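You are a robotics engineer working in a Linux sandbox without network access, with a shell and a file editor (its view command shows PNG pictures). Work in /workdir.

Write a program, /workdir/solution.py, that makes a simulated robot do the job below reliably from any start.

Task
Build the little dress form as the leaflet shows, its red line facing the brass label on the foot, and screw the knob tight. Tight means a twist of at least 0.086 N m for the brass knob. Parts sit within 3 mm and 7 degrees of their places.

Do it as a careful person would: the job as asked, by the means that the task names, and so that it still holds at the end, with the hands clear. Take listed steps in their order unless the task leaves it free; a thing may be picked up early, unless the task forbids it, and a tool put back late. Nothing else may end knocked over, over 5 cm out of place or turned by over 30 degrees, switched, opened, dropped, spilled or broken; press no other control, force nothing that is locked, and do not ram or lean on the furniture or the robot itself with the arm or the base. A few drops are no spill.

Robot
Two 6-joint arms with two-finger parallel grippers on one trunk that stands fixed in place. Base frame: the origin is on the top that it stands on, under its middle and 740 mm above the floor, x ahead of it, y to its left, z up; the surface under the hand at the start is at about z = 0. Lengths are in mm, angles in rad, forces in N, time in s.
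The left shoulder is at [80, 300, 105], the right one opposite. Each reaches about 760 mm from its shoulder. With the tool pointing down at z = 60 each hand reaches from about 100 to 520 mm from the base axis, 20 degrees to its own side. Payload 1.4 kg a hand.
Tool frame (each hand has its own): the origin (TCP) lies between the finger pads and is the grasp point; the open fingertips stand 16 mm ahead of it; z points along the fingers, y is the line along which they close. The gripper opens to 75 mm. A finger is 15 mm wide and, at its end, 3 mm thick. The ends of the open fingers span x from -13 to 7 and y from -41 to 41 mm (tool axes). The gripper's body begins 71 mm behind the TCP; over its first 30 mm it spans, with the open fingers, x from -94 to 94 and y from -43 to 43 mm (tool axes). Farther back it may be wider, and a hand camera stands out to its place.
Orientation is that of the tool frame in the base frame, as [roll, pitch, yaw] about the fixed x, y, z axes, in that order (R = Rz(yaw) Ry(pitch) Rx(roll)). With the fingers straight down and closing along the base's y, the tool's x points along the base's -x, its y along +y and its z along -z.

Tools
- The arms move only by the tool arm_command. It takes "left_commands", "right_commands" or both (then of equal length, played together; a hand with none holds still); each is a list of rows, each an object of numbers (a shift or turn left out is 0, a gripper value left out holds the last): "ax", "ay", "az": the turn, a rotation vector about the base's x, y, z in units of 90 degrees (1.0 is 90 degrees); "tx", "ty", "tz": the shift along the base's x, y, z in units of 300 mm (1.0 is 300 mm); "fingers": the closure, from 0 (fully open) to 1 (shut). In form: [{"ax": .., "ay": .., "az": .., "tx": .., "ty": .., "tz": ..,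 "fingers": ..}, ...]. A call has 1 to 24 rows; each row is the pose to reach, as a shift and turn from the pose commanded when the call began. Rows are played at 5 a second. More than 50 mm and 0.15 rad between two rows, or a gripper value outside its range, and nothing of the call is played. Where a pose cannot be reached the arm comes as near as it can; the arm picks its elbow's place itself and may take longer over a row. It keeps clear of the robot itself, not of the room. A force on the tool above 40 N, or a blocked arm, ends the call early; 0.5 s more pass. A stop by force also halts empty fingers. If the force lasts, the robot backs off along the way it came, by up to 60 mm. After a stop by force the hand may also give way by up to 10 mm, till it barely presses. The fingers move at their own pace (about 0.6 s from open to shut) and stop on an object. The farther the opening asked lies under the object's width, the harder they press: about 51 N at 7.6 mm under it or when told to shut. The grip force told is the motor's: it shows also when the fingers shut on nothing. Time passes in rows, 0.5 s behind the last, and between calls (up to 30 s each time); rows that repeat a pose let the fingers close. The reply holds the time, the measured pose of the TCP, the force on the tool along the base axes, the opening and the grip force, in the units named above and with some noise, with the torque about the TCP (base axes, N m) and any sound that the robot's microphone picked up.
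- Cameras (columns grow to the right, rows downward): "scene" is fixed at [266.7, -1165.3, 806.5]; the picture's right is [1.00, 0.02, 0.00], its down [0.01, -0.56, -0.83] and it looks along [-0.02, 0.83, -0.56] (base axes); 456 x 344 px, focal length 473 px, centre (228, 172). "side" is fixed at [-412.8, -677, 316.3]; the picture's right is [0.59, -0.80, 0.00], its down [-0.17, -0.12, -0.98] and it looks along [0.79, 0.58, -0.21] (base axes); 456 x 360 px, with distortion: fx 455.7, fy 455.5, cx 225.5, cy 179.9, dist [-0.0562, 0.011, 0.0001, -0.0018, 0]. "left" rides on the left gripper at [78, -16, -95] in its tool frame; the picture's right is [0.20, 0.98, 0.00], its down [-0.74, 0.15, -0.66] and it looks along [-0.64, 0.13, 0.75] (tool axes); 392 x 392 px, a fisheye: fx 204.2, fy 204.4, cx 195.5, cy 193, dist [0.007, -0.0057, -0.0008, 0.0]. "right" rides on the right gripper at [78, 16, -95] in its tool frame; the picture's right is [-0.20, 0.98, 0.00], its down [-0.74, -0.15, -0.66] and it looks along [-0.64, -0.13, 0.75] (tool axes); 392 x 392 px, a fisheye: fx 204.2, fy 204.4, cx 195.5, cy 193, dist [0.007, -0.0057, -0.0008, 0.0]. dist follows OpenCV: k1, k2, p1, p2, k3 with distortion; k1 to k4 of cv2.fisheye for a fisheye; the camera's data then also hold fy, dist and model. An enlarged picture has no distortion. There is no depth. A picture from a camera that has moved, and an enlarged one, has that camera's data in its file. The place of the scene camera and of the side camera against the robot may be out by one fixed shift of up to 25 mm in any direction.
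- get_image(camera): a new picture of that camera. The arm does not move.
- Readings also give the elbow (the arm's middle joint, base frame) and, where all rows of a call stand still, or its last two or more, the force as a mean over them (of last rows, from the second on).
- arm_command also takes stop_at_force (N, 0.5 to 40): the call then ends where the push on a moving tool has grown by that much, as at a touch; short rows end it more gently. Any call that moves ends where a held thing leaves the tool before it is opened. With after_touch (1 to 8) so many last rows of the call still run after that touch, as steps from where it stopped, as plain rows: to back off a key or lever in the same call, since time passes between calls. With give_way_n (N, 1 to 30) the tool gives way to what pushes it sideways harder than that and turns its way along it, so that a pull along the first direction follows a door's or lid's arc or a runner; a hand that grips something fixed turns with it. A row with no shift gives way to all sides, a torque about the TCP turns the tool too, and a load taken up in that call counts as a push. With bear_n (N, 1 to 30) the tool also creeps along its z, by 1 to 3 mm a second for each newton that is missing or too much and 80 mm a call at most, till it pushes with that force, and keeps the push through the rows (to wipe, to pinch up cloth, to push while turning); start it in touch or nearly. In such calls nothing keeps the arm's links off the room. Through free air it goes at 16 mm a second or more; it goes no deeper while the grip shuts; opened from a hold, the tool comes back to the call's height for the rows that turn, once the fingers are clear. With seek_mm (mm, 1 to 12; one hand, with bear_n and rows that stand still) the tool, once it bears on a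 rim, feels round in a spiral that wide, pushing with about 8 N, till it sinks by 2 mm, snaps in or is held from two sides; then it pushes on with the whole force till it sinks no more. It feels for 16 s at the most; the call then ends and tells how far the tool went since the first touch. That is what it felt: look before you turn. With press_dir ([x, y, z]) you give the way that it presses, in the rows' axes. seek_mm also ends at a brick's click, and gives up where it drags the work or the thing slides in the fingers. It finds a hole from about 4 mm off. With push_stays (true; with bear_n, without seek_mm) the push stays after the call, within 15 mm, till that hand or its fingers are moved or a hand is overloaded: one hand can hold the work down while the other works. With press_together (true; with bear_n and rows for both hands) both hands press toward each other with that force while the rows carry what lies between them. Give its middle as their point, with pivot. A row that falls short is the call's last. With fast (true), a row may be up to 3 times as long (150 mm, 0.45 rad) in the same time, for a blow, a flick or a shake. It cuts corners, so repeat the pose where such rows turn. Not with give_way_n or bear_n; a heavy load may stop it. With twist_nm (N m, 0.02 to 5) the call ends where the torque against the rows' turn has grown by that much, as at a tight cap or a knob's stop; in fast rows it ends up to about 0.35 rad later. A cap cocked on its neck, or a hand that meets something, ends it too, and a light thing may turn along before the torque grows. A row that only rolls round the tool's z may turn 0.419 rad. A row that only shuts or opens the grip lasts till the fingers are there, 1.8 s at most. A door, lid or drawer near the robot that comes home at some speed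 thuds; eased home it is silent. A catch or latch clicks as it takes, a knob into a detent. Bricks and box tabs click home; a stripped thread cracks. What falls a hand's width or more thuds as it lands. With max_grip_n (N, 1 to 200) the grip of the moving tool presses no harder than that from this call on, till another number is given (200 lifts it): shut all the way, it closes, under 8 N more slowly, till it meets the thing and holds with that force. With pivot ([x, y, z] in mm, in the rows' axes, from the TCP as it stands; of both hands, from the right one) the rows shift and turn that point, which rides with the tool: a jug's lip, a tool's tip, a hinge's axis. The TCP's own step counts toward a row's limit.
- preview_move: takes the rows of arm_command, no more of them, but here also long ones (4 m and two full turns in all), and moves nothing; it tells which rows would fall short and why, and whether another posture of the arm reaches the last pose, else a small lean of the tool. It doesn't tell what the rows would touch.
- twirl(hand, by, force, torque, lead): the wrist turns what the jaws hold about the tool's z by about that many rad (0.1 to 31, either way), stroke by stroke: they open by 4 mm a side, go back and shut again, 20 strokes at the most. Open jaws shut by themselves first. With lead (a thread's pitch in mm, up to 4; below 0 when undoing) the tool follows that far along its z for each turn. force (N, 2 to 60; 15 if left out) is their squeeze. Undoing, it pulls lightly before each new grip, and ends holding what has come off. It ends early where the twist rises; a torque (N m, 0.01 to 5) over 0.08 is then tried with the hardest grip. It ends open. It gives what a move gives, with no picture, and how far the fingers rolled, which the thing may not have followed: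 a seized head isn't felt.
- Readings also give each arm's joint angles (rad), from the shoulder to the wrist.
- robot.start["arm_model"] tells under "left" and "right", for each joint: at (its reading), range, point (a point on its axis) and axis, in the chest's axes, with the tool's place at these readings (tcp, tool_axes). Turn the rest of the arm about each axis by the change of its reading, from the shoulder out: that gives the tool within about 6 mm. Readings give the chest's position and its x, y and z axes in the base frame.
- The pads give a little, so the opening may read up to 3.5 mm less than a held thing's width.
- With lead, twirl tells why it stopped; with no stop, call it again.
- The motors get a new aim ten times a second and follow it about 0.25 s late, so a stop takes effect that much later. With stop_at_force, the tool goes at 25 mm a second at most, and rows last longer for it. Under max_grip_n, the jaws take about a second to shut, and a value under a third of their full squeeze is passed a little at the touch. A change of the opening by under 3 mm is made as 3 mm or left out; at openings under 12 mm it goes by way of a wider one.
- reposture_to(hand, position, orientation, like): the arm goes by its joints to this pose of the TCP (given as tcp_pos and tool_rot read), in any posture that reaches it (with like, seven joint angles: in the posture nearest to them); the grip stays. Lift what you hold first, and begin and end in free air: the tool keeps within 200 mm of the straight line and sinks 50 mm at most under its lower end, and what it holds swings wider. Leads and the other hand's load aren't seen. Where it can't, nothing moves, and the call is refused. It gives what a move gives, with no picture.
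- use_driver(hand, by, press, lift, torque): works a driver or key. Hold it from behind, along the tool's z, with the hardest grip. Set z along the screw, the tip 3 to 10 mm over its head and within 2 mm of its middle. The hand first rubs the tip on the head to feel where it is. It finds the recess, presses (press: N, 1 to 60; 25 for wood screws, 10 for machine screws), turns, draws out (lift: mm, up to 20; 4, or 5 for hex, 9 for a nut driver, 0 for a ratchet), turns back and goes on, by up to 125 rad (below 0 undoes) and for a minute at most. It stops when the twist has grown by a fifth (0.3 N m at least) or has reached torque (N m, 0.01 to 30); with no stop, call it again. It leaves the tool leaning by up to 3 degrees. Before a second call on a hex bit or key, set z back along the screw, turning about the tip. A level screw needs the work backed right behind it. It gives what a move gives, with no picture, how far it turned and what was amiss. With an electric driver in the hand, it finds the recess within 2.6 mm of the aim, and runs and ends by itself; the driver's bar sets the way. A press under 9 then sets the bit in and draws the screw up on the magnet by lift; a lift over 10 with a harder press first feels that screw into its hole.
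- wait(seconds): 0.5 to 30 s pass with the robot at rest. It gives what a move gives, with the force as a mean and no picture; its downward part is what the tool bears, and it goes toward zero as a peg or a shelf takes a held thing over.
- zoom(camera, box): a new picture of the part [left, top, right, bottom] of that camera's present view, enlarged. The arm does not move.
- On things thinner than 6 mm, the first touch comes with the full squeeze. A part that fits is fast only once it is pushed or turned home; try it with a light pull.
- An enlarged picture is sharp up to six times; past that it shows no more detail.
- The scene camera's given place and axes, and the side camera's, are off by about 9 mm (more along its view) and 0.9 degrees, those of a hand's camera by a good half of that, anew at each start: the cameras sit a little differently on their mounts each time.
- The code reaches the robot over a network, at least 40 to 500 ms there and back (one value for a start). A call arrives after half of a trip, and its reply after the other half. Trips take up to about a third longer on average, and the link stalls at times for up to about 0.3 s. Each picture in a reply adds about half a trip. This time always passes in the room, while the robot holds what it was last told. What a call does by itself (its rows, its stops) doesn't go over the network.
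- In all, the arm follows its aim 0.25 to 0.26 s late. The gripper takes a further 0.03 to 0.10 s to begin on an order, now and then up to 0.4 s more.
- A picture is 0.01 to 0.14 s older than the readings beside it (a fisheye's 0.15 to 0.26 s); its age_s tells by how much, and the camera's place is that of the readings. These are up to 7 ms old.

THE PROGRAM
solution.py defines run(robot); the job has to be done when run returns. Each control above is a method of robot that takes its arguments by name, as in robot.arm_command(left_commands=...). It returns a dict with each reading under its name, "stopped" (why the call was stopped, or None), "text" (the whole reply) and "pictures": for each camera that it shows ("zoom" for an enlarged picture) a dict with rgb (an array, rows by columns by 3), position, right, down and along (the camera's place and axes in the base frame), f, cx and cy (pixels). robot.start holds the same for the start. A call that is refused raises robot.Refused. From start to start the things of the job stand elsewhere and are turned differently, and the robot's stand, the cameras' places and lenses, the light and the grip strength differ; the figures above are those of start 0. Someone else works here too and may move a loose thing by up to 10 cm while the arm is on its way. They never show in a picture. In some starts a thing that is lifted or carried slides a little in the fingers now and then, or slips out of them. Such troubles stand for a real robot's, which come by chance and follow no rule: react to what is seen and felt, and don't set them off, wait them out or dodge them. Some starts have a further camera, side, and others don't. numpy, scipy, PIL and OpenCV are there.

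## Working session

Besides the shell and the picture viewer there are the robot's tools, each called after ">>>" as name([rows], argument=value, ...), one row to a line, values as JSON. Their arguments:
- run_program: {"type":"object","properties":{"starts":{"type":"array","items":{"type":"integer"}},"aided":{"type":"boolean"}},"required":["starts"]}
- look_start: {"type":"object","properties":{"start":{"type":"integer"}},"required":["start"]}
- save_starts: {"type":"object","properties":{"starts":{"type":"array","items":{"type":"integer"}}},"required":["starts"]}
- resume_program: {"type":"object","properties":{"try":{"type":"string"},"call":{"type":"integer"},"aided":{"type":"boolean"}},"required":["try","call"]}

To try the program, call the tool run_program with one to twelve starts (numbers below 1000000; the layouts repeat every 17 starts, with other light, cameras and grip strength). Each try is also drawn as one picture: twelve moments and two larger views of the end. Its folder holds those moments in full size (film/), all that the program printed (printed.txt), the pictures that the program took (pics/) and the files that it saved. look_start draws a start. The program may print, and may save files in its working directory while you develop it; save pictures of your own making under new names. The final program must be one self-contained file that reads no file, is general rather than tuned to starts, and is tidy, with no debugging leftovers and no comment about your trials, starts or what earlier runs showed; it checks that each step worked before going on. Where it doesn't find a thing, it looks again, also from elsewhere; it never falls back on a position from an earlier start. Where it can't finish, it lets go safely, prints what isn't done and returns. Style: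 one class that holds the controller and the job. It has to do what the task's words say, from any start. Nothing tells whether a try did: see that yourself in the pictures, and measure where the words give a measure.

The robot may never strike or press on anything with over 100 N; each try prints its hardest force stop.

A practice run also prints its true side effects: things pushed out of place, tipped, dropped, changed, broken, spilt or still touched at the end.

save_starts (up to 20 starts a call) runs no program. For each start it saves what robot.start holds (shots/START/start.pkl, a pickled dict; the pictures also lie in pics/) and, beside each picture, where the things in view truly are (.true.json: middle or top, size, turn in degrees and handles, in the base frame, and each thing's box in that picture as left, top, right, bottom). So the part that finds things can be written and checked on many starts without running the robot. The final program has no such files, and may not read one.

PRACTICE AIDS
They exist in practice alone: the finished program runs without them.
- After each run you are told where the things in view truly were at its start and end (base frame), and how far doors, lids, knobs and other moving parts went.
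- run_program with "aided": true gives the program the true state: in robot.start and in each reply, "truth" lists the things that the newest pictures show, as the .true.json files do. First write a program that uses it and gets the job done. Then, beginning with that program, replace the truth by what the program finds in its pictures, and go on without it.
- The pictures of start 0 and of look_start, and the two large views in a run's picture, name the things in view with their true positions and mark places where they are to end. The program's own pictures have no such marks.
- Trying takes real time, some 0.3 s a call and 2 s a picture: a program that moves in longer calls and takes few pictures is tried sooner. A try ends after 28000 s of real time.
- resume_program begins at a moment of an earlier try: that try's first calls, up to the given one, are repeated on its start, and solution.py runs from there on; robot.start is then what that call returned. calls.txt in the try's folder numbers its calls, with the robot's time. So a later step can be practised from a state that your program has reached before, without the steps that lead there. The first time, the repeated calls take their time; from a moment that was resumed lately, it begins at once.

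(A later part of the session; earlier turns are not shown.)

View /workdir/runs/080_start1032/film.png

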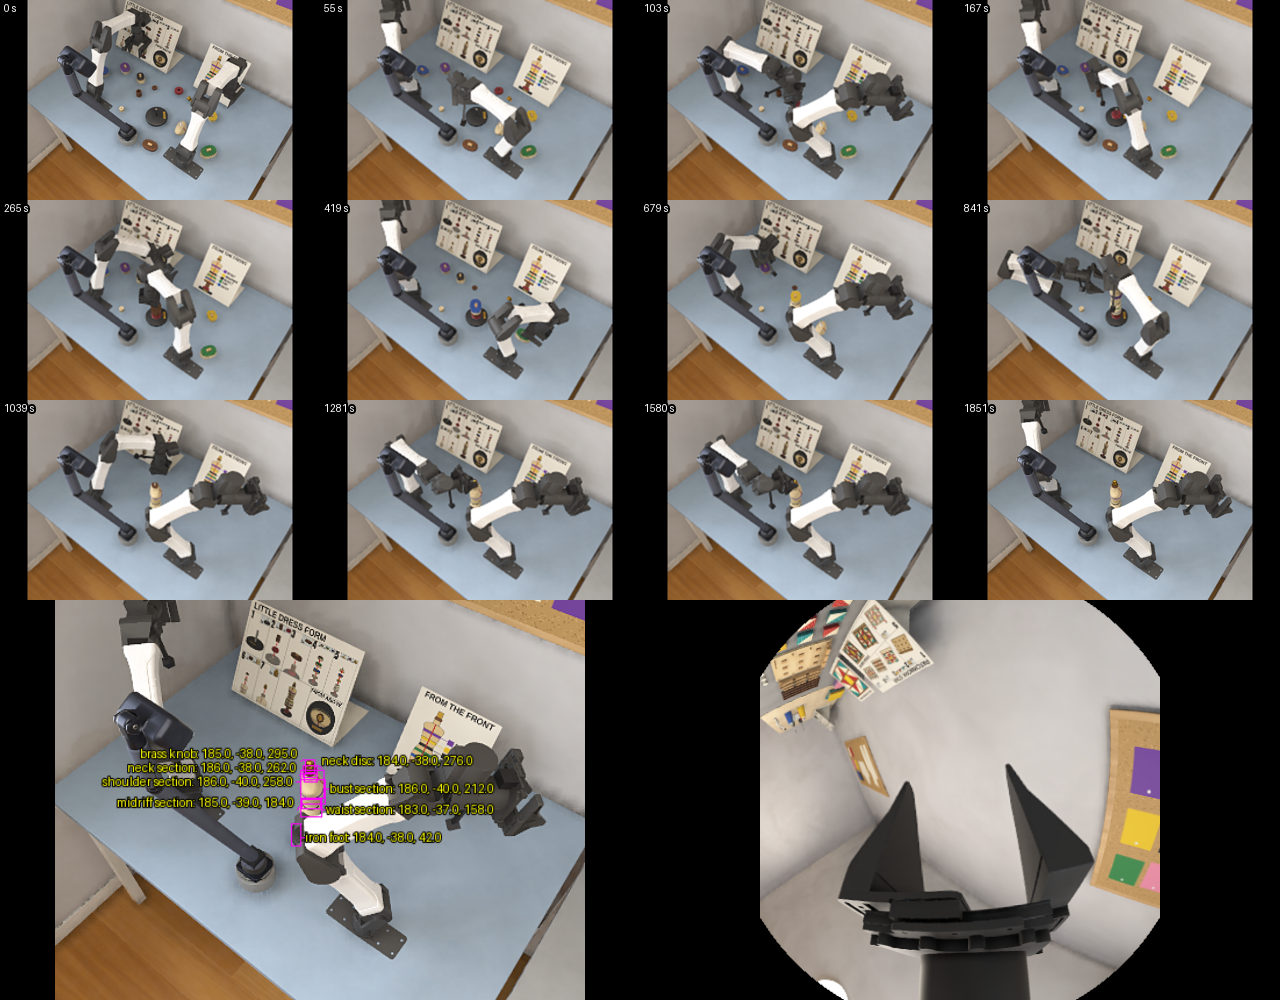

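View /workdir/runs/080_start1028/film.png

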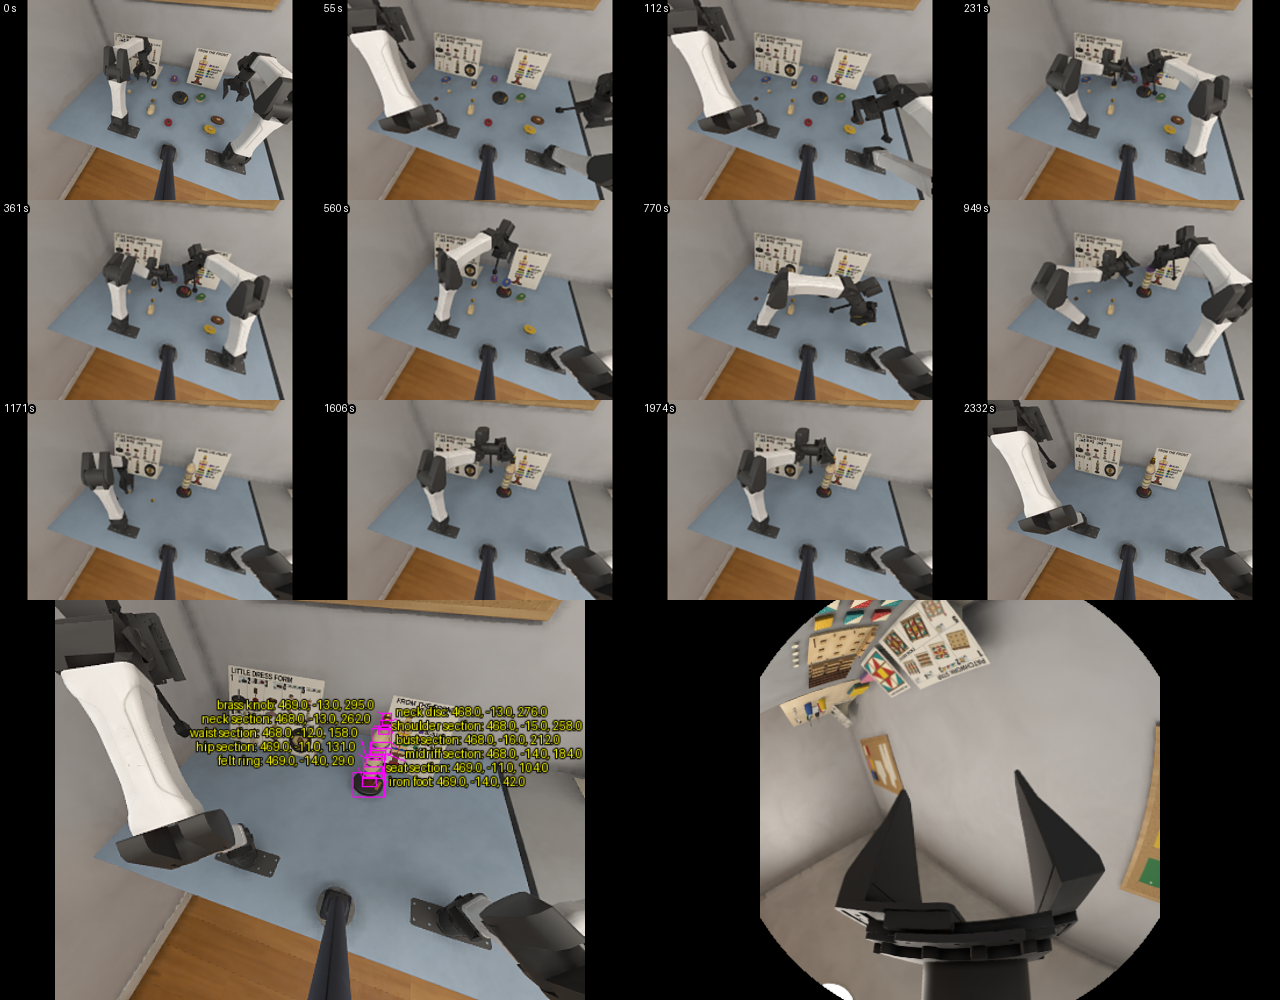

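>>> run_program(starts=[1036,1037,1038,1039,1040,1041,1042,1043,1044,1045,1046,1047])

```text
start 1036: the program ran to its end; ended at 2234 s after 1449 calls; force stops 0; side effects: none; picture: runs/081_start1036/film.png
truly, at the start (base frame, mm): iron foot middle [377.0, 244.0, 42.0], turned 0.0 degrees; felt ring middle [473.0, -82.0, 9.0], turned -11.0 degrees; turned sleeve middle [431.0, 485.0, 18.0], turned 114.0 degrees; oval plate middle [416.0, -207.0, 11.0], turned -91.0 degrees; seat section middle [218.0, 269.0, 18.0], turned 9.0 degrees; hip section middle [342.0, 98.0, 19.0], turned -167.0 degrees; waist section middle [455.0, 38.0, 18.0], turned 56.0 degrees; midriff section middle [163.0, -89.0, 18.0], turned -19.0 degrees; bust section middle [502.0, 241.0, 20.0], turned 127.0 degrees; shoulder section middle [209.0, 123.0, 36.0], turned -169.0 degrees; neck section middle [532.0, 121.0, 9.0], turned 60.0 degrees; neck disc middle [324.0, 365.0, 5.0], turned -75.0 degrees; brass knob middle [386.0, -70.0, 11.0], turned -138.0 degrees; leaflet middle [663.0, 401.0, 133.0], turned -89.0 degrees; figure card middle [650.0, -97.0, 120.0], turned -97.0 degrees
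truly, at the end (base frame, mm): iron foot middle [377.0, 244.0, 42.0], turned 0.0 degrees; felt ring middle [378.0, 244.0, 29.0], turned 36.0 degrees; turned sleeve middle [378.0, 244.0, 56.0], turned 62.0 degrees; oval plate middle [377.0, 244.0, 85.0], turned 3.0 degrees; seat section middle [376.0, 246.0, 104.0], turned 4.0 degrees; hip section middle [376.0, 246.0, 131.0], turned 1.0 degrees; waist section middle [376.0, 245.0, 158.0], turned 0.0 degrees; midriff section middle [376.0, 243.0, 184.0], turned 1.0 degrees; bust section middle [377.0, 241.0, 212.0], turned 1.0 degrees; shoulder section middle [376.0, 242.0, 258.0], turned 0.0 degrees; neck section middle [377.0, 245.0, 262.0], turned 57.0 degrees; neck disc middle [376.0, 244.0, 276.0], turned -106.0 degrees; brass knob middle [376.0, 244.0, 295.0], turned -127.0 degrees
Seeking the hip again: it may have moved.
Done: knob at 0.20 N m, sections within 0.6 mm and 3.4 degrees.

start 1037: the program ran to its end; ended at 2024 s after 1431 calls; force stops 0; side effects: none; picture: runs/081_start1037/film.png
truly, at the start (base frame, mm): iron foot middle [349.0, -125.0, 42.0], turned 43.0 degrees; felt ring middle [518.0, -171.0, 9.0], turned -58.0 degrees; turned sleeve middle [225.0, -64.0, 18.0], turned 122.0 degrees; oval plate middle [243.0, 67.0, 11.0], turned -122.0 degrees; seat section middle [385.0, 365.0, 18.0], turned 20.0 degrees; hip section middle [407.0, -287.0, 19.0], turned 139.0 degrees; waist section middle [551.0, -76.0, 18.0], turned 98.0 degrees; midriff section middle [185.0, -246.0, 18.0], turned 168.0 degrees; bust section middle [465.0, 114.0, 20.0], turned -89.0 degrees; shoulder section middle [197.0, -402.0, 36.0], turned -118.0 degrees; neck section middle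 [334.0, 228.0, 9.0], turned 90.0 degrees; neck disc middle [510.0, 232.0, 5.0], turned 18.0 degrees; brass knob middle [377.0, -394.0, 11.0], turned -67.0 degrees; leaflet middle [655.0, 259.0, 133.0], turned -91.0 degrees; figure card middle [667.0, -283.0, 120.0], turned -93.0 degrees
truly, at the end (base frame, mm): iron foot middle [349.0, -125.0, 42.0], turned 42.0 degrees; felt ring middle [350.0, -125.0, 29.0], turned -16.0 degrees; turned sleeve middle [350.0, -125.0, 56.0], turned 84.0 degrees; oval plate middle [349.0, -124.0, 85.0], turned -139.0 degrees; seat section middle [348.0, -123.0, 104.0], turned 39.0 degrees; hip section middle [348.0, -123.0, 131.0], turned 37.0 degrees; waist section middle [348.0, -124.0, 158.0], turned 39.0 degrees; midriff section middle [349.0, -126.0, 184.0], turned 40.0 degrees; bust section middle [351.0, -127.0, 212.0], turned 41.0 degrees; shoulder section middle [350.0, -127.0, 258.0], turned 43.0 degrees; neck section middle [348.0, -125.0, 262.0], turned 51.0 degrees; neck disc middle [348.0, -126.0, 276.0], turned -34.0 degrees; brass knob middle [349.0, -125.0, 295.0], turned -172.0 degrees
Seeking the ring again: it may have moved.
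Seeking the ring again: it has left the hand.
Done: knob at 0.18 N m, sections within 1.4 mm and 3.7 degrees.

start 1038: the program ran to its end; ended at 2103 s after 1381 calls; force stops 0; side effects: none; picture: runs/081_start1038/film.png
truly, at the start (base frame, mm): iron foot middle [261.0, 35.0, 42.0], turned -140.0 degrees; felt ring middle [528.0, 95.0, 9.0], turned -1.0 degrees; turned sleeve middle [250.0, 184.0, 18.0], turned -48.0 degrees; oval plate middle [228.0, -146.0, 11.0], turned -134.0 degrees; seat section middle [381.0, 430.0, 18.0], turned -6.0 degrees; hip section middle [471.0, -51.0, 19.0], turned 40.0 degrees; waist section middle [434.0, 177.0, 18.0], turned -107.0 degrees; midriff section middle [152.0, -297.0, 18.0], turned 78.0 degrees; bust section middle [328.0, 192.0, 20.0], turned 77.0 degrees; shoulder section middle [419.0, 68.0, 36.0], turned 152.0 degrees; neck section middle [242.0, 334.0, 9.0], turned 20.0 degrees; neck disc middle [392.0, 361.0, 5.0], turned -14.0 degrees; brass knob middle [381.0, -77.0, 11.0], turned 53.0 degrees; leaflet middle [633.0, 379.0, 133.0], turned -85.0 degrees; figure card middle [649.0, -138.0, 120.0], turned -99.0 degrees
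truly, at the end (base frame, mm): iron foot middle [261.0, 35.0, 42.0], turned -141.0 degrees; felt ring middle [262.0, 35.0, 29.0], turned -27.0 degrees; turned sleeve middle [262.0, 35.0, 56.0], turned -77.0 degrees; oval plate middle [262.0, 36.0, 85.0], turned -141.0 degrees; seat section middle [263.0, 34.0, 104.0], turned -139.0 degrees; hip section middle [263.0, 34.0, 131.0], turned -141.0 degrees; waist section middle [262.0, 35.0, 158.0], turned -142.0 degrees; midriff section middle [261.0, 36.0, 184.0], turned -143.0 degrees; bust section middle [260.0, 38.0, 212.0], turned -143.0 degrees; shoulder section middle [260.0, 37.0, 258.0], turned -142.0 degrees; neck section middle [262.0, 36.0, 262.0], turned -90.0 degrees; neck disc middle [262.0, 35.0, 276.0], turned -21.0 degrees; brass knob middle [261.0, 35.0, 295.0], turned -162.0 degrees
Seeking the disc again: it has left the hand.
Seeking the knob again: it has left the hand.
Done: knob at 0.23 N m, sections within 1.2 mm and 2.6 degrees.

start 1039: the program ran to its end; ended at 2510 s after 1509 calls; force stops 0; side effects: none; picture: runs/081_start1039/film.png
truly, at the start (base frame, mm): iron foot middle [324.0, 233.0, 42.0], turned -167.0 degrees; felt ring middle [382.0, 5.0, 9.0], turned 169.0 degrees; turned sleeve middle [426.0, 113.0, 18.0], turned 175.0 degrees; oval plate middle [180.0, -22.0, 11.0], turned -76.0 degrees; seat section middle [360.0, 421.0, 18.0], turned -158.0 degrees; hip section middle [422.0, -152.0, 19.0], turned -18.0 degrees; waist section middle [462.0, 279.0, 18.0], turned -83.0 degrees; midriff section middle [270.0, -158.0, 18.0], turned -13.0 degrees; bust section middle [237.0, 367.0, 20.0], turned -4.0 degrees; shoulder section middle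 [256.0, -251.0, 36.0], turned -14.0 degrees; neck section middle [211.0, 87.0, 9.0], turned -103.0 degrees; neck disc middle [198.0, 214.0, 5.0], turned 35.0 degrees; brass knob middle [481.0, 144.0, 11.0], turned -117.0 degrees; figure card middle [595.0, -188.0, 120.0], turned -93.0 degrees; leaflet middle [643.0, 451.0, 133.0], turned -92.0 degrees
truly, at the end (base frame, mm): iron foot middle [324.0, 233.0, 42.0], turned -167.0 degrees; felt ring middle [325.0, 233.0, 29.0], turned -165.0 degrees; turned sleeve middle [324.0, 232.0, 56.0], turned -174.0 degrees; oval plate middle [324.0, 233.0, 85.0], turned 12.0 degrees; seat section middle [324.0, 230.0, 104.0], turned -168.0 degrees; hip section middle [325.0, 230.0, 131.0], turned -170.0 degrees; waist section middle [325.0, 231.0, 158.0], turned -168.0 degrees; midriff section middle [324.0, 233.0, 184.0], turned -167.0 degrees; bust section middle [324.0, 235.0, 212.0], turned -166.0 degrees; shoulder section middle [324.0, 234.0, 258.0], turned -165.0 degrees; neck section middle [324.0, 232.0, 262.0], turned -81.0 degrees; neck disc middle [325.0, 231.0, 276.0], turned 116.0 degrees; brass knob middle [325.0, 232.0, 295.0], turned 139.0 degrees
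Done: knob at 0.16 N m, sections within 0.8 mm and 3.2 degrees.

start 1040: the program ran to its end; ended at 2259 s after 1394 calls; force stops 0; side effects: none; picture: runs/081_start1040/film.png
truly, at the start (base frame, mm): iron foot middle [221.0, 195.0, 42.0], turned -150.0 degrees; felt ring middle [489.0, 79.0, 9.0], turned -88.0 degrees; turned sleeve middle [468.0, 207.0, 18.0], turned 9.0 degrees; oval plate middle [223.0, 24.0, 11.0], turned 8.0 degrees; seat section middle [257.0, 469.0, 18.0], turned 86.0 degrees; hip section middle [421.0, -103.0, 19.0], turned -77.0 degrees; waist section middle [398.0, 93.0, 18.0], turned -102.0 degrees; midriff section middle [161.0, -173.0, 18.0], turned -85.0 degrees; bust section middle [379.0, 211.0, 20.0], turned -117.0 degrees; shoulder section middle [280.0, -279.0, 36.0], turned 5.0 degrees; neck section middle [552.0, 155.0, 9.0], turned 63.0 degrees; neck disc middle [305.0, 336.0, 5.0], turned -30.0 degrees; brass knob middle [308.0, 18.0, 11.0], turned 32.0 degrees; leaflet middle [665.0, 429.0, 133.0], turned -90.0 degrees; figure card middle [652.0, -71.0, 120.0], turned -96.0 degrees
truly, at the end (base frame, mm): iron foot middle [221.0, 195.0, 42.0], turned -151.0 degrees; felt ring middle [222.0, 196.0, 29.0], turned -71.0 degrees; turned sleeve middle [222.0, 196.0, 56.0], turned 1.0 degrees; oval plate middle [221.0, 195.0, 85.0], turned 28.0 degrees; seat section middle [222.0, 193.0, 104.0], turned -152.0 degrees; hip section middle [222.0, 193.0, 131.0], turned -154.0 degrees; waist section middle [222.0, 194.0, 158.0], turned -152.0 degrees; midriff section middle [221.0, 195.0, 184.0], turned -152.0 degrees; bust section middle [220.0, 197.0, 212.0], turned -151.0 degrees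; shoulder section middle [221.0, 196.0, 258.0], turned -149.0 degrees; neck section middle [222.0, 195.0, 262.0], turned 45.0 degrees; neck disc middle [222.0, 194.0, 276.0], turned 26.0 degrees; brass knob middle [222.0, 194.0, 295.0], turned 115.0 degrees
Seeking the disc again: it may have moved.
Done: knob at 0.18 N m, sections within 0.8 mm and 2.8 degrees.

start 1041: the program ran to its end; ended at 2007 s after 1490 calls; force stops 0; side effects: none; picture: runs/081_start1041/film.png
truly, at the start (base frame, mm): iron foot middle [407.0, 90.0, 42.0], turned 19.0 degrees; felt ring middle [147.0, 117.0, 9.0], turned -154.0 degrees; turned sleeve middle [151.0, 285.0, 18.0], turned 150.0 degrees; oval plate middle [277.0, -310.0, 11.0], turned -59.0 degrees; seat section middle [306.0, 466.0, 18.0], turned -7.0 degrees; hip section middle [422.0, -250.0, 19.0], turned 178.0 degrees; waist section middle [314.0, 335.0, 18.0], turned 41.0 degrees; midriff section middle [267.0, -198.0, 18.0], turned 110.0 degrees; bust section middle [255.0, 191.0, 20.0], turned -88.0 degrees; shoulder section middle [281.0, -68.0, 36.0], turned -16.0 degrees; neck section middle [236.0, 18.0, 9.0], turned 104.0 degrees; neck disc middle [121.0, 450.0, 5.0], turned 112.0 degrees; brass knob middle [181.0, -111.0, 11.0], turned -153.0 degrees; leaflet middle [613.0, 392.0, 133.0], turned -88.0 degrees; figure card middle [625.0, -128.0, 120.0], turned -90.0 degrees
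truly, at the end (base frame, mm): iron foot middle [407.0, 90.0, 42.0], turned 19.0 degrees; felt ring middle [408.0, 90.0, 29.0], turned -177.0 degrees; turned sleeve middle [407.0, 90.0, 56.0], turned -165.0 degrees; oval plate middle [407.0, 90.0, 85.0], turned 19.0 degrees; seat section middle [406.0, 92.0, 104.0], turned 18.0 degrees; hip section middle [406.0, 92.0, 131.0], turned 16.0 degrees; waist section middle [406.0, 91.0, 158.0], turned 17.0 degrees; midriff section middle [407.0, 89.0, 184.0], turned 19.0 degrees; bust section middle [407.0, 87.0, 212.0], turned 19.0 degrees; shoulder section middle [407.0, 88.0, 258.0], turned 18.0 degrees; neck section middle [407.0, 90.0, 262.0], turned 132.0 degrees; neck disc middle [406.0, 90.0, 276.0], turned 19.0 degrees; brass knob middle [407.0, 90.0, 295.0], turned -150.0 degrees
Seeking the hip again: it may have moved.
Done: knob at 0.21 N m, sections within 1.5 mm and 2.9 degrees.

start 1042: the program ran to its end; ended at 1877 s after 1348 calls; force stops 0; side effects: none; picture: runs/081_start1042/film.png
truly, at the start (base frame, mm): iron foot middle [440.0, -38.0, 42.0], turned -46.0 degrees; felt ring middle [194.0, -282.0, 9.0], turned -102.0 degrees; turned sleeve middle [135.0, 182.0, 18.0], turned -23.0 degrees; oval plate middle [159.0, -116.0, 11.0], turned -134.0 degrees; seat section middle [299.0, 393.0, 18.0], turned 83.0 degrees; hip section middle [601.0, -390.0, 19.0], turned -168.0 degrees; waist section middle [445.0, 163.0, 18.0], turned -65.0 degrees; midriff section middle [429.0, -223.0, 18.0], turned 180.0 degrees; bust section middle [330.0, 254.0, 20.0], turned -43.0 degrees; shoulder section middle [244.0, 116.0, 36.0], turned -145.0 degrees; neck section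 middle [279.0, -73.0, 9.0], turned -85.0 degrees; neck disc middle [332.0, 134.0, 5.0], turned 148.0 degrees; brass knob middle [481.0, -310.0, 11.0], turned 143.0 degrees; leaflet middle [649.0, 311.0, 133.0], turned -91.0 degrees; figure card middle [654.0, -206.0, 120.0], turned -91.0 degrees
truly, at the end (base frame, mm): iron foot middle [440.0, -38.0, 42.0], turned -46.0 degrees; felt ring middle [441.0, -38.0, 29.0], turned 37.0 degrees; turned sleeve middle [440.0, -38.0, 56.0], turned -47.0 degrees; oval plate middle [440.0, -37.0, 85.0], turned -45.0 degrees; seat section middle [442.0, -36.0, 104.0], turned -45.0 degrees; hip section middle [442.0, -36.0, 131.0], turned -47.0 degrees; waist section middle [441.0, -37.0, 158.0], turned -47.0 degrees; midriff section middle [440.0, -38.0, 184.0], turned -47.0 degrees; bust section middle [438.0, -39.0, 212.0], turned -47.0 degrees; shoulder section middle [439.0, -38.0, 258.0], turned -46.0 degrees; neck section middle [441.0, -37.0, 262.0], turned -105.0 degrees; neck disc middle [441.0, -37.0, 276.0], turned 146.0 degrees; brass knob middle [441.0, -37.0, 295.0], turned -167.0 degrees
Seeking the midriff again: it has left the hand.
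Seeking the bust again: it has left the hand.
Done: knob at 0.15 N m, sections within 0.6 mm and 1.7 degrees.

start 1043: the program ran to its end; ended at 1883 s after 1385 calls; force stops 0; side effects: none; picture: runs/081_start1043/film.png
truly, at the start (base frame, mm): iron foot middle [185.0, 157.0, 42.0], turned -109.0 degrees; felt ring middle [450.0, -308.0, 9.0], turned 133.0 degrees; turned sleeve middle [338.0, 217.0, 18.0], turned -93.0 degrees; oval plate middle [404.0, 91.0, 11.0], turned 40.0 degrees; seat section middle [486.0, 369.0, 18.0], turned 82.0 degrees; hip section middle [411.0, -23.0, 19.0], turned 135.0 degrees; waist section middle [564.0, 42.0, 18.0], turned 160.0 degrees; midriff section middle [333.0, -195.0, 18.0], turned 159.0 degrees; bust section middle [415.0, 519.0, 20.0], turned -153.0 degrees; shoulder section middle [166.0, -152.0, 36.0], turned -78.0 degrees; neck section middle [314.0, 66.0, 9.0], turned -23.0 degrees; neck disc middle [206.0, 315.0, 5.0], turned 23.0 degrees; brass knob middle [385.0, 236.0, 11.0], turned 5.0 degrees; leaflet middle [661.0, 441.0, 133.0], turned -90.0 degrees; figure card middle [668.0, -138.0, 120.0], turned -93.0 degrees
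truly, at the end (base frame, mm): iron foot middle [185.0, 157.0, 42.0], turned -109.0 degrees; felt ring middle [186.0, 157.0, 29.0], turned -155.0 degrees; turned sleeve middle [185.0, 158.0, 56.0], turned -76.0 degrees; oval plate middle [185.0, 157.0, 85.0], turned 72.0 degrees; seat section middle [187.0, 157.0, 104.0], turned -106.0 degrees; hip section middle [187.0, 157.0, 131.0], turned -108.0 degrees; waist section middle [186.0, 157.0, 158.0], turned -110.0 degrees; midriff section middle [184.0, 158.0, 184.0], turned -110.0 degrees; bust section middle [182.0, 159.0, 212.0], turned -109.0 degrees; shoulder section middle [183.0, 159.0, 258.0], turned -109.0 degrees; neck section middle [185.0, 159.0, 262.0], turned 30.0 degrees; neck disc middle [184.0, 158.0, 276.0], turned -7.0 degrees; brass knob middle [185.0, 158.0, 295.0], turned -145.0 degrees
Done: knob at 0.20 N m, sections within 1.2 mm and 3.2 degrees.

start 1044: the program ran to its end; ended at 2096 s after 1531 calls; force stops 0; side effects: none; picture: runs/081_start1044/film.png
truly, at the start (base frame, mm): iron foot middle [379.0, 25.0, 42.0], turned 87.0 degrees; felt ring middle [518.0, 48.0, 9.0], turned -86.0 degrees; turned sleeve middle [196.0, 271.0, 18.0], turned 68.0 degrees; oval plate middle [227.0, -35.0, 11.0], turned 61.0 degrees; seat section middle [502.0, 158.0, 18.0], turned 81.0 degrees; hip section middle [451.0, -325.0, 19.0], turned 23.0 degrees; waist section middle [236.0, 106.0, 18.0], turned -147.0 degrees; midriff section middle [81.0, -141.0, 18.0], turned -165.0 degrees; bust section middle [336.0, 485.0, 20.0], turned -116.0 degrees; shoulder section middle [357.0, -220.0, 36.0], turned -91.0 degrees; neck section middle [428.0, 244.0, 9.0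], turned -142.0 degrees; neck disc middle [364.0, 206.0, 5.0], turned -179.0 degrees; brass knob middle [460.0, -110.0, 11.0], turned -17.0 degrees; leaflet middle [654.0, 346.0, 133.0], turned -91.0 degrees; figure card middle [640.0, -158.0, 120.0], turned -88.0 degrees
truly, at the end (base frame, mm): iron foot middle [474.0, 22.0, 42.0], turned 86.0 degrees; felt ring middle [475.0, 23.0, 29.0], turned -102.0 degrees; turned sleeve middle [474.0, 22.0, 56.0], turned 42.0 degrees; oval plate middle [474.0, 22.0, 85.0], turned 85.0 degrees; seat section middle [472.0, 22.0, 104.0], turned 86.0 degrees; hip section middle [472.0, 22.0, 131.0], turned 84.0 degrees; waist section middle [473.0, 21.0, 158.0], turned 84.0 degrees; midriff section middle [475.0, 21.0, 184.0], turned 85.0 degrees; bust section middle [478.0, 21.0, 212.0], turned 85.0 degrees; shoulder section middle [477.0, 20.0, 258.0], turned 85.0 degrees; neck section middle [475.0, 21.0, 262.0], turned -175.0 degrees; neck disc middle [475.0, 20.0, 276.0], turned -84.0 degrees; brass knob middle [475.0, 21.0, 295.0], turned -180.0 degrees
Seeking the ring again: it has left the hand.
Seeking the foot again: it may have moved.
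Done: knob at 0.19 N m, sections within 1.3 mm and 1.6 degrees.

start 1045: the program ran to its end; ended at 1817 s after 1210 calls; force stops 0; side effects: none; picture: runs/081_start1045/film.png
truly, at the start (base frame, mm): iron foot middle [401.0, 4.0, 42.0], turned -15.0 degrees; felt ring middle [181.0, 41.0, 9.0], turned 29.0 degrees; turned sleeve middle [143.0, 381.0, 18.0], turned 102.0 degrees; oval plate middle [293.0, -266.0, 11.0], turned 88.0 degrees; seat section middle [447.0, 481.0, 18.0], turned -51.0 degrees; hip section middle [445.0, -144.0, 19.0], turned -36.0 degrees; waist section middle [472.0, 236.0, 18.0], turned -173.0 degrees; midriff section middle [205.0, -212.0, 18.0], turned -100.0 degrees; bust section middle [575.0, 90.0, 20.0], turned -172.0 degrees; shoulder section middle [236.0, 183.0, 36.0], turned -178.0 degrees; neck section middle [342.0, 401.0, 9.0], turned -161.0 degrees; neck disc middle [252.0, 468.0, 5.0], turned -81.0 degrees; brass knob middle [317.0, 193.0, 11.0], turned 154.0 degrees; leaflet middle [644.0, 445.0, 133.0], turned -92.0 degrees; figure card middle [662.0, -143.0, 120.0], turned -93.0 degrees
truly, at the end (base frame, mm): iron foot middle [401.0, 4.0, 42.0], turned -16.0 degrees; felt ring middle [401.0, 5.0, 29.0], turned 11.0 degrees; turned sleeve middle [401.0, 5.0, 56.0], turned -161.0 degrees; oval plate middle [401.0, 4.0, 85.0], turned -12.0 degrees; seat section middle [401.0, 7.0, 104.0], turned -12.0 degrees; hip section middle [401.0, 7.0, 131.0], turned -15.0 degrees; waist section middle [402.0, 6.0, 158.0], turned -14.0 degrees; midriff section middle [402.0, 4.0, 184.0], turned -14.0 degrees; bust section middle [401.0, 3.0, 212.0], turned -14.0 degrees; shoulder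 section middle [402.0, 4.0, 258.0], turned -16.0 degrees; neck section middle [402.0, 6.0, 262.0], turned 139.0 degrees; neck disc middle [402.0, 5.0, 276.0], turned -116.0 degrees; brass knob middle [402.0, 6.0, 295.0], turned 95.0 degrees
Done: knob at 0.19 N m, sections within 1.6 mm and 3.0 degrees.

start 1046: the program ran to its end; ended at 1860 s after 1266 calls; force stops 0; side effects: none; picture: runs/081_start1046/film.png
truly, at the start (base frame, mm): iron foot middle [318.0, -103.0, 42.0], turned 5.0 degrees; felt ring middle [149.0, -372.0, 9.0], turned -1.0 degrees; turned sleeve middle [430.0, -61.0, 18.0], turned 61.0 degrees; oval plate middle [453.0, -164.0, 11.0], turned -78.0 degrees; seat section middle [344.0, 318.0, 18.0], turned 79.0 degrees; hip section middle [502.0, -285.0, 19.0], turned 102.0 degrees; waist section middle [342.0, 209.0, 18.0], turned 164.0 degrees; midriff section middle [420.0, -469.0, 18.0], turned 27.0 degrees; bust section middle [119.0, 146.0, 20.0], turned 149.0 degrees; shoulder section middle [379.0, -303.0, 36.0], turned -97.0 degrees; neck section middle [161.0, -55.0, 9.0], turned 106.0 degrees; neck disc middle [330.0, 34.0, 5.0], turned 172.0 degrees; brass knob middle [393.0, 107.0, 11.0], turned -86.0 degrees; leaflet middle [653.0, 226.0, 133.0], turned -90.0 degrees; figure card middle [658.0, -186.0, 120.0], turned -86.0 degrees
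truly, at the end (base frame, mm): iron foot middle [318.0, -103.0, 42.0], turned 5.0 degrees; felt ring middle [319.0, -103.0, 29.0], turned 115.0 degrees; turned sleeve middle [319.0, -103.0, 56.0], turned 45.0 degrees; oval plate middle [319.0, -103.0, 85.0], turned -175.0 degrees; seat section middle [318.0, -100.0, 104.0], turned 5.0 degrees; hip section middle [318.0, -100.0, 131.0], turned 3.0 degrees; waist section middle [318.0, -101.0, 158.0], turned 5.0 degrees; midriff section middle [318.0, -104.0, 184.0], turned 6.0 degrees; bust section middle [319.0, -106.0, 212.0], turned 6.0 degrees; shoulder section middle [319.0, -105.0, 258.0], turned 6.0 degrees; neck section middle [319.0, -102.0, 262.0], turned 55.0 degrees; neck disc middle [318.0, -103.0, 276.0], turned 175.0 degrees; brass knob middle [319.0, -103.0, 295.0], turned 95.0 degrees
Seeking the waist again: it may have moved.
Seeking the shoulder again: it has left the hand.
Done: knob at 0.17 N m, sections within 0.9 mm and 2.3 degrees.

start 1047: the program ran to its end; ended at 2109 s after 1500 calls; force stops 0; side effects: none; picture: runs/081_start1047/film.png
truly, at the start (base frame, mm): iron foot middle [134.0, 128.0, 42.0], turned -157.0 degrees; felt ring middle [330.0, -180.0, 9.0], turned -92.0 degrees; turned sleeve middle [267.0, 74.0, 18.0], turned -105.0 degrees; oval plate middle [372.0, -41.0, 11.0], turned -35.0 degrees; seat section middle [244.0, 582.0, 18.0], turned -34.0 degrees; hip section middle [438.0, -158.0, 19.0], turned -77.0 degrees; waist section middle [273.0, 269.0, 18.0], turned -77.0 degrees; midriff section middle [342.0, 110.0, 18.0], turned 116.0 degrees; bust section middle [421.0, 450.0, 20.0], turned 180.0 degrees; shoulder section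 middle [182.0, -29.0, 36.0], turned -55.0 degrees; neck section middle [424.0, 114.0, 9.0], turned -75.0 degrees; neck disc middle [160.0, 255.0, 5.0], turned -74.0 degrees; brass knob middle [482.0, 83.0, 11.0], turned -145.0 degrees; leaflet middle [609.0, 470.0, 133.0], turned -90.0 degrees; figure card middle [620.0, -58.0, 120.0], turned -90.0 degrees
truly, at the end (base frame, mm): iron foot middle [134.0, 128.0, 42.0], turned -158.0 degrees; felt ring middle [134.0, 128.0, 29.0], turned -38.0 degrees; turned sleeve middle [134.0, 128.0, 56.0], turned -102.0 degrees; oval plate middle [134.0, 128.0, 85.0], turned 22.0 degrees; seat section middle [135.0, 126.0, 104.0], turned -158.0 degrees; hip section middle [135.0, 126.0, 131.0], turned -160.0 degrees; waist section middle [134.0, 126.0, 158.0], turned -159.0 degrees; midriff section middle [133.0, 128.0, 184.0], turned -158.0 degrees; bust section middle [133.0, 130.0, 212.0], turned -157.0 degrees; shoulder section middle [133.0, 129.0, 258.0], turned -156.0 degrees; neck section middle [134.0, 127.0, 262.0], turned -108.0 degrees; neck disc middle [134.0, 126.0, 276.0], turned -83.0 degrees; brass knob middle [134.0, 127.0, 295.0], turned -101.0 degrees
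Done: knob at 0.18 N m, sections within 1.3 mm and 1.7 degrees.
```

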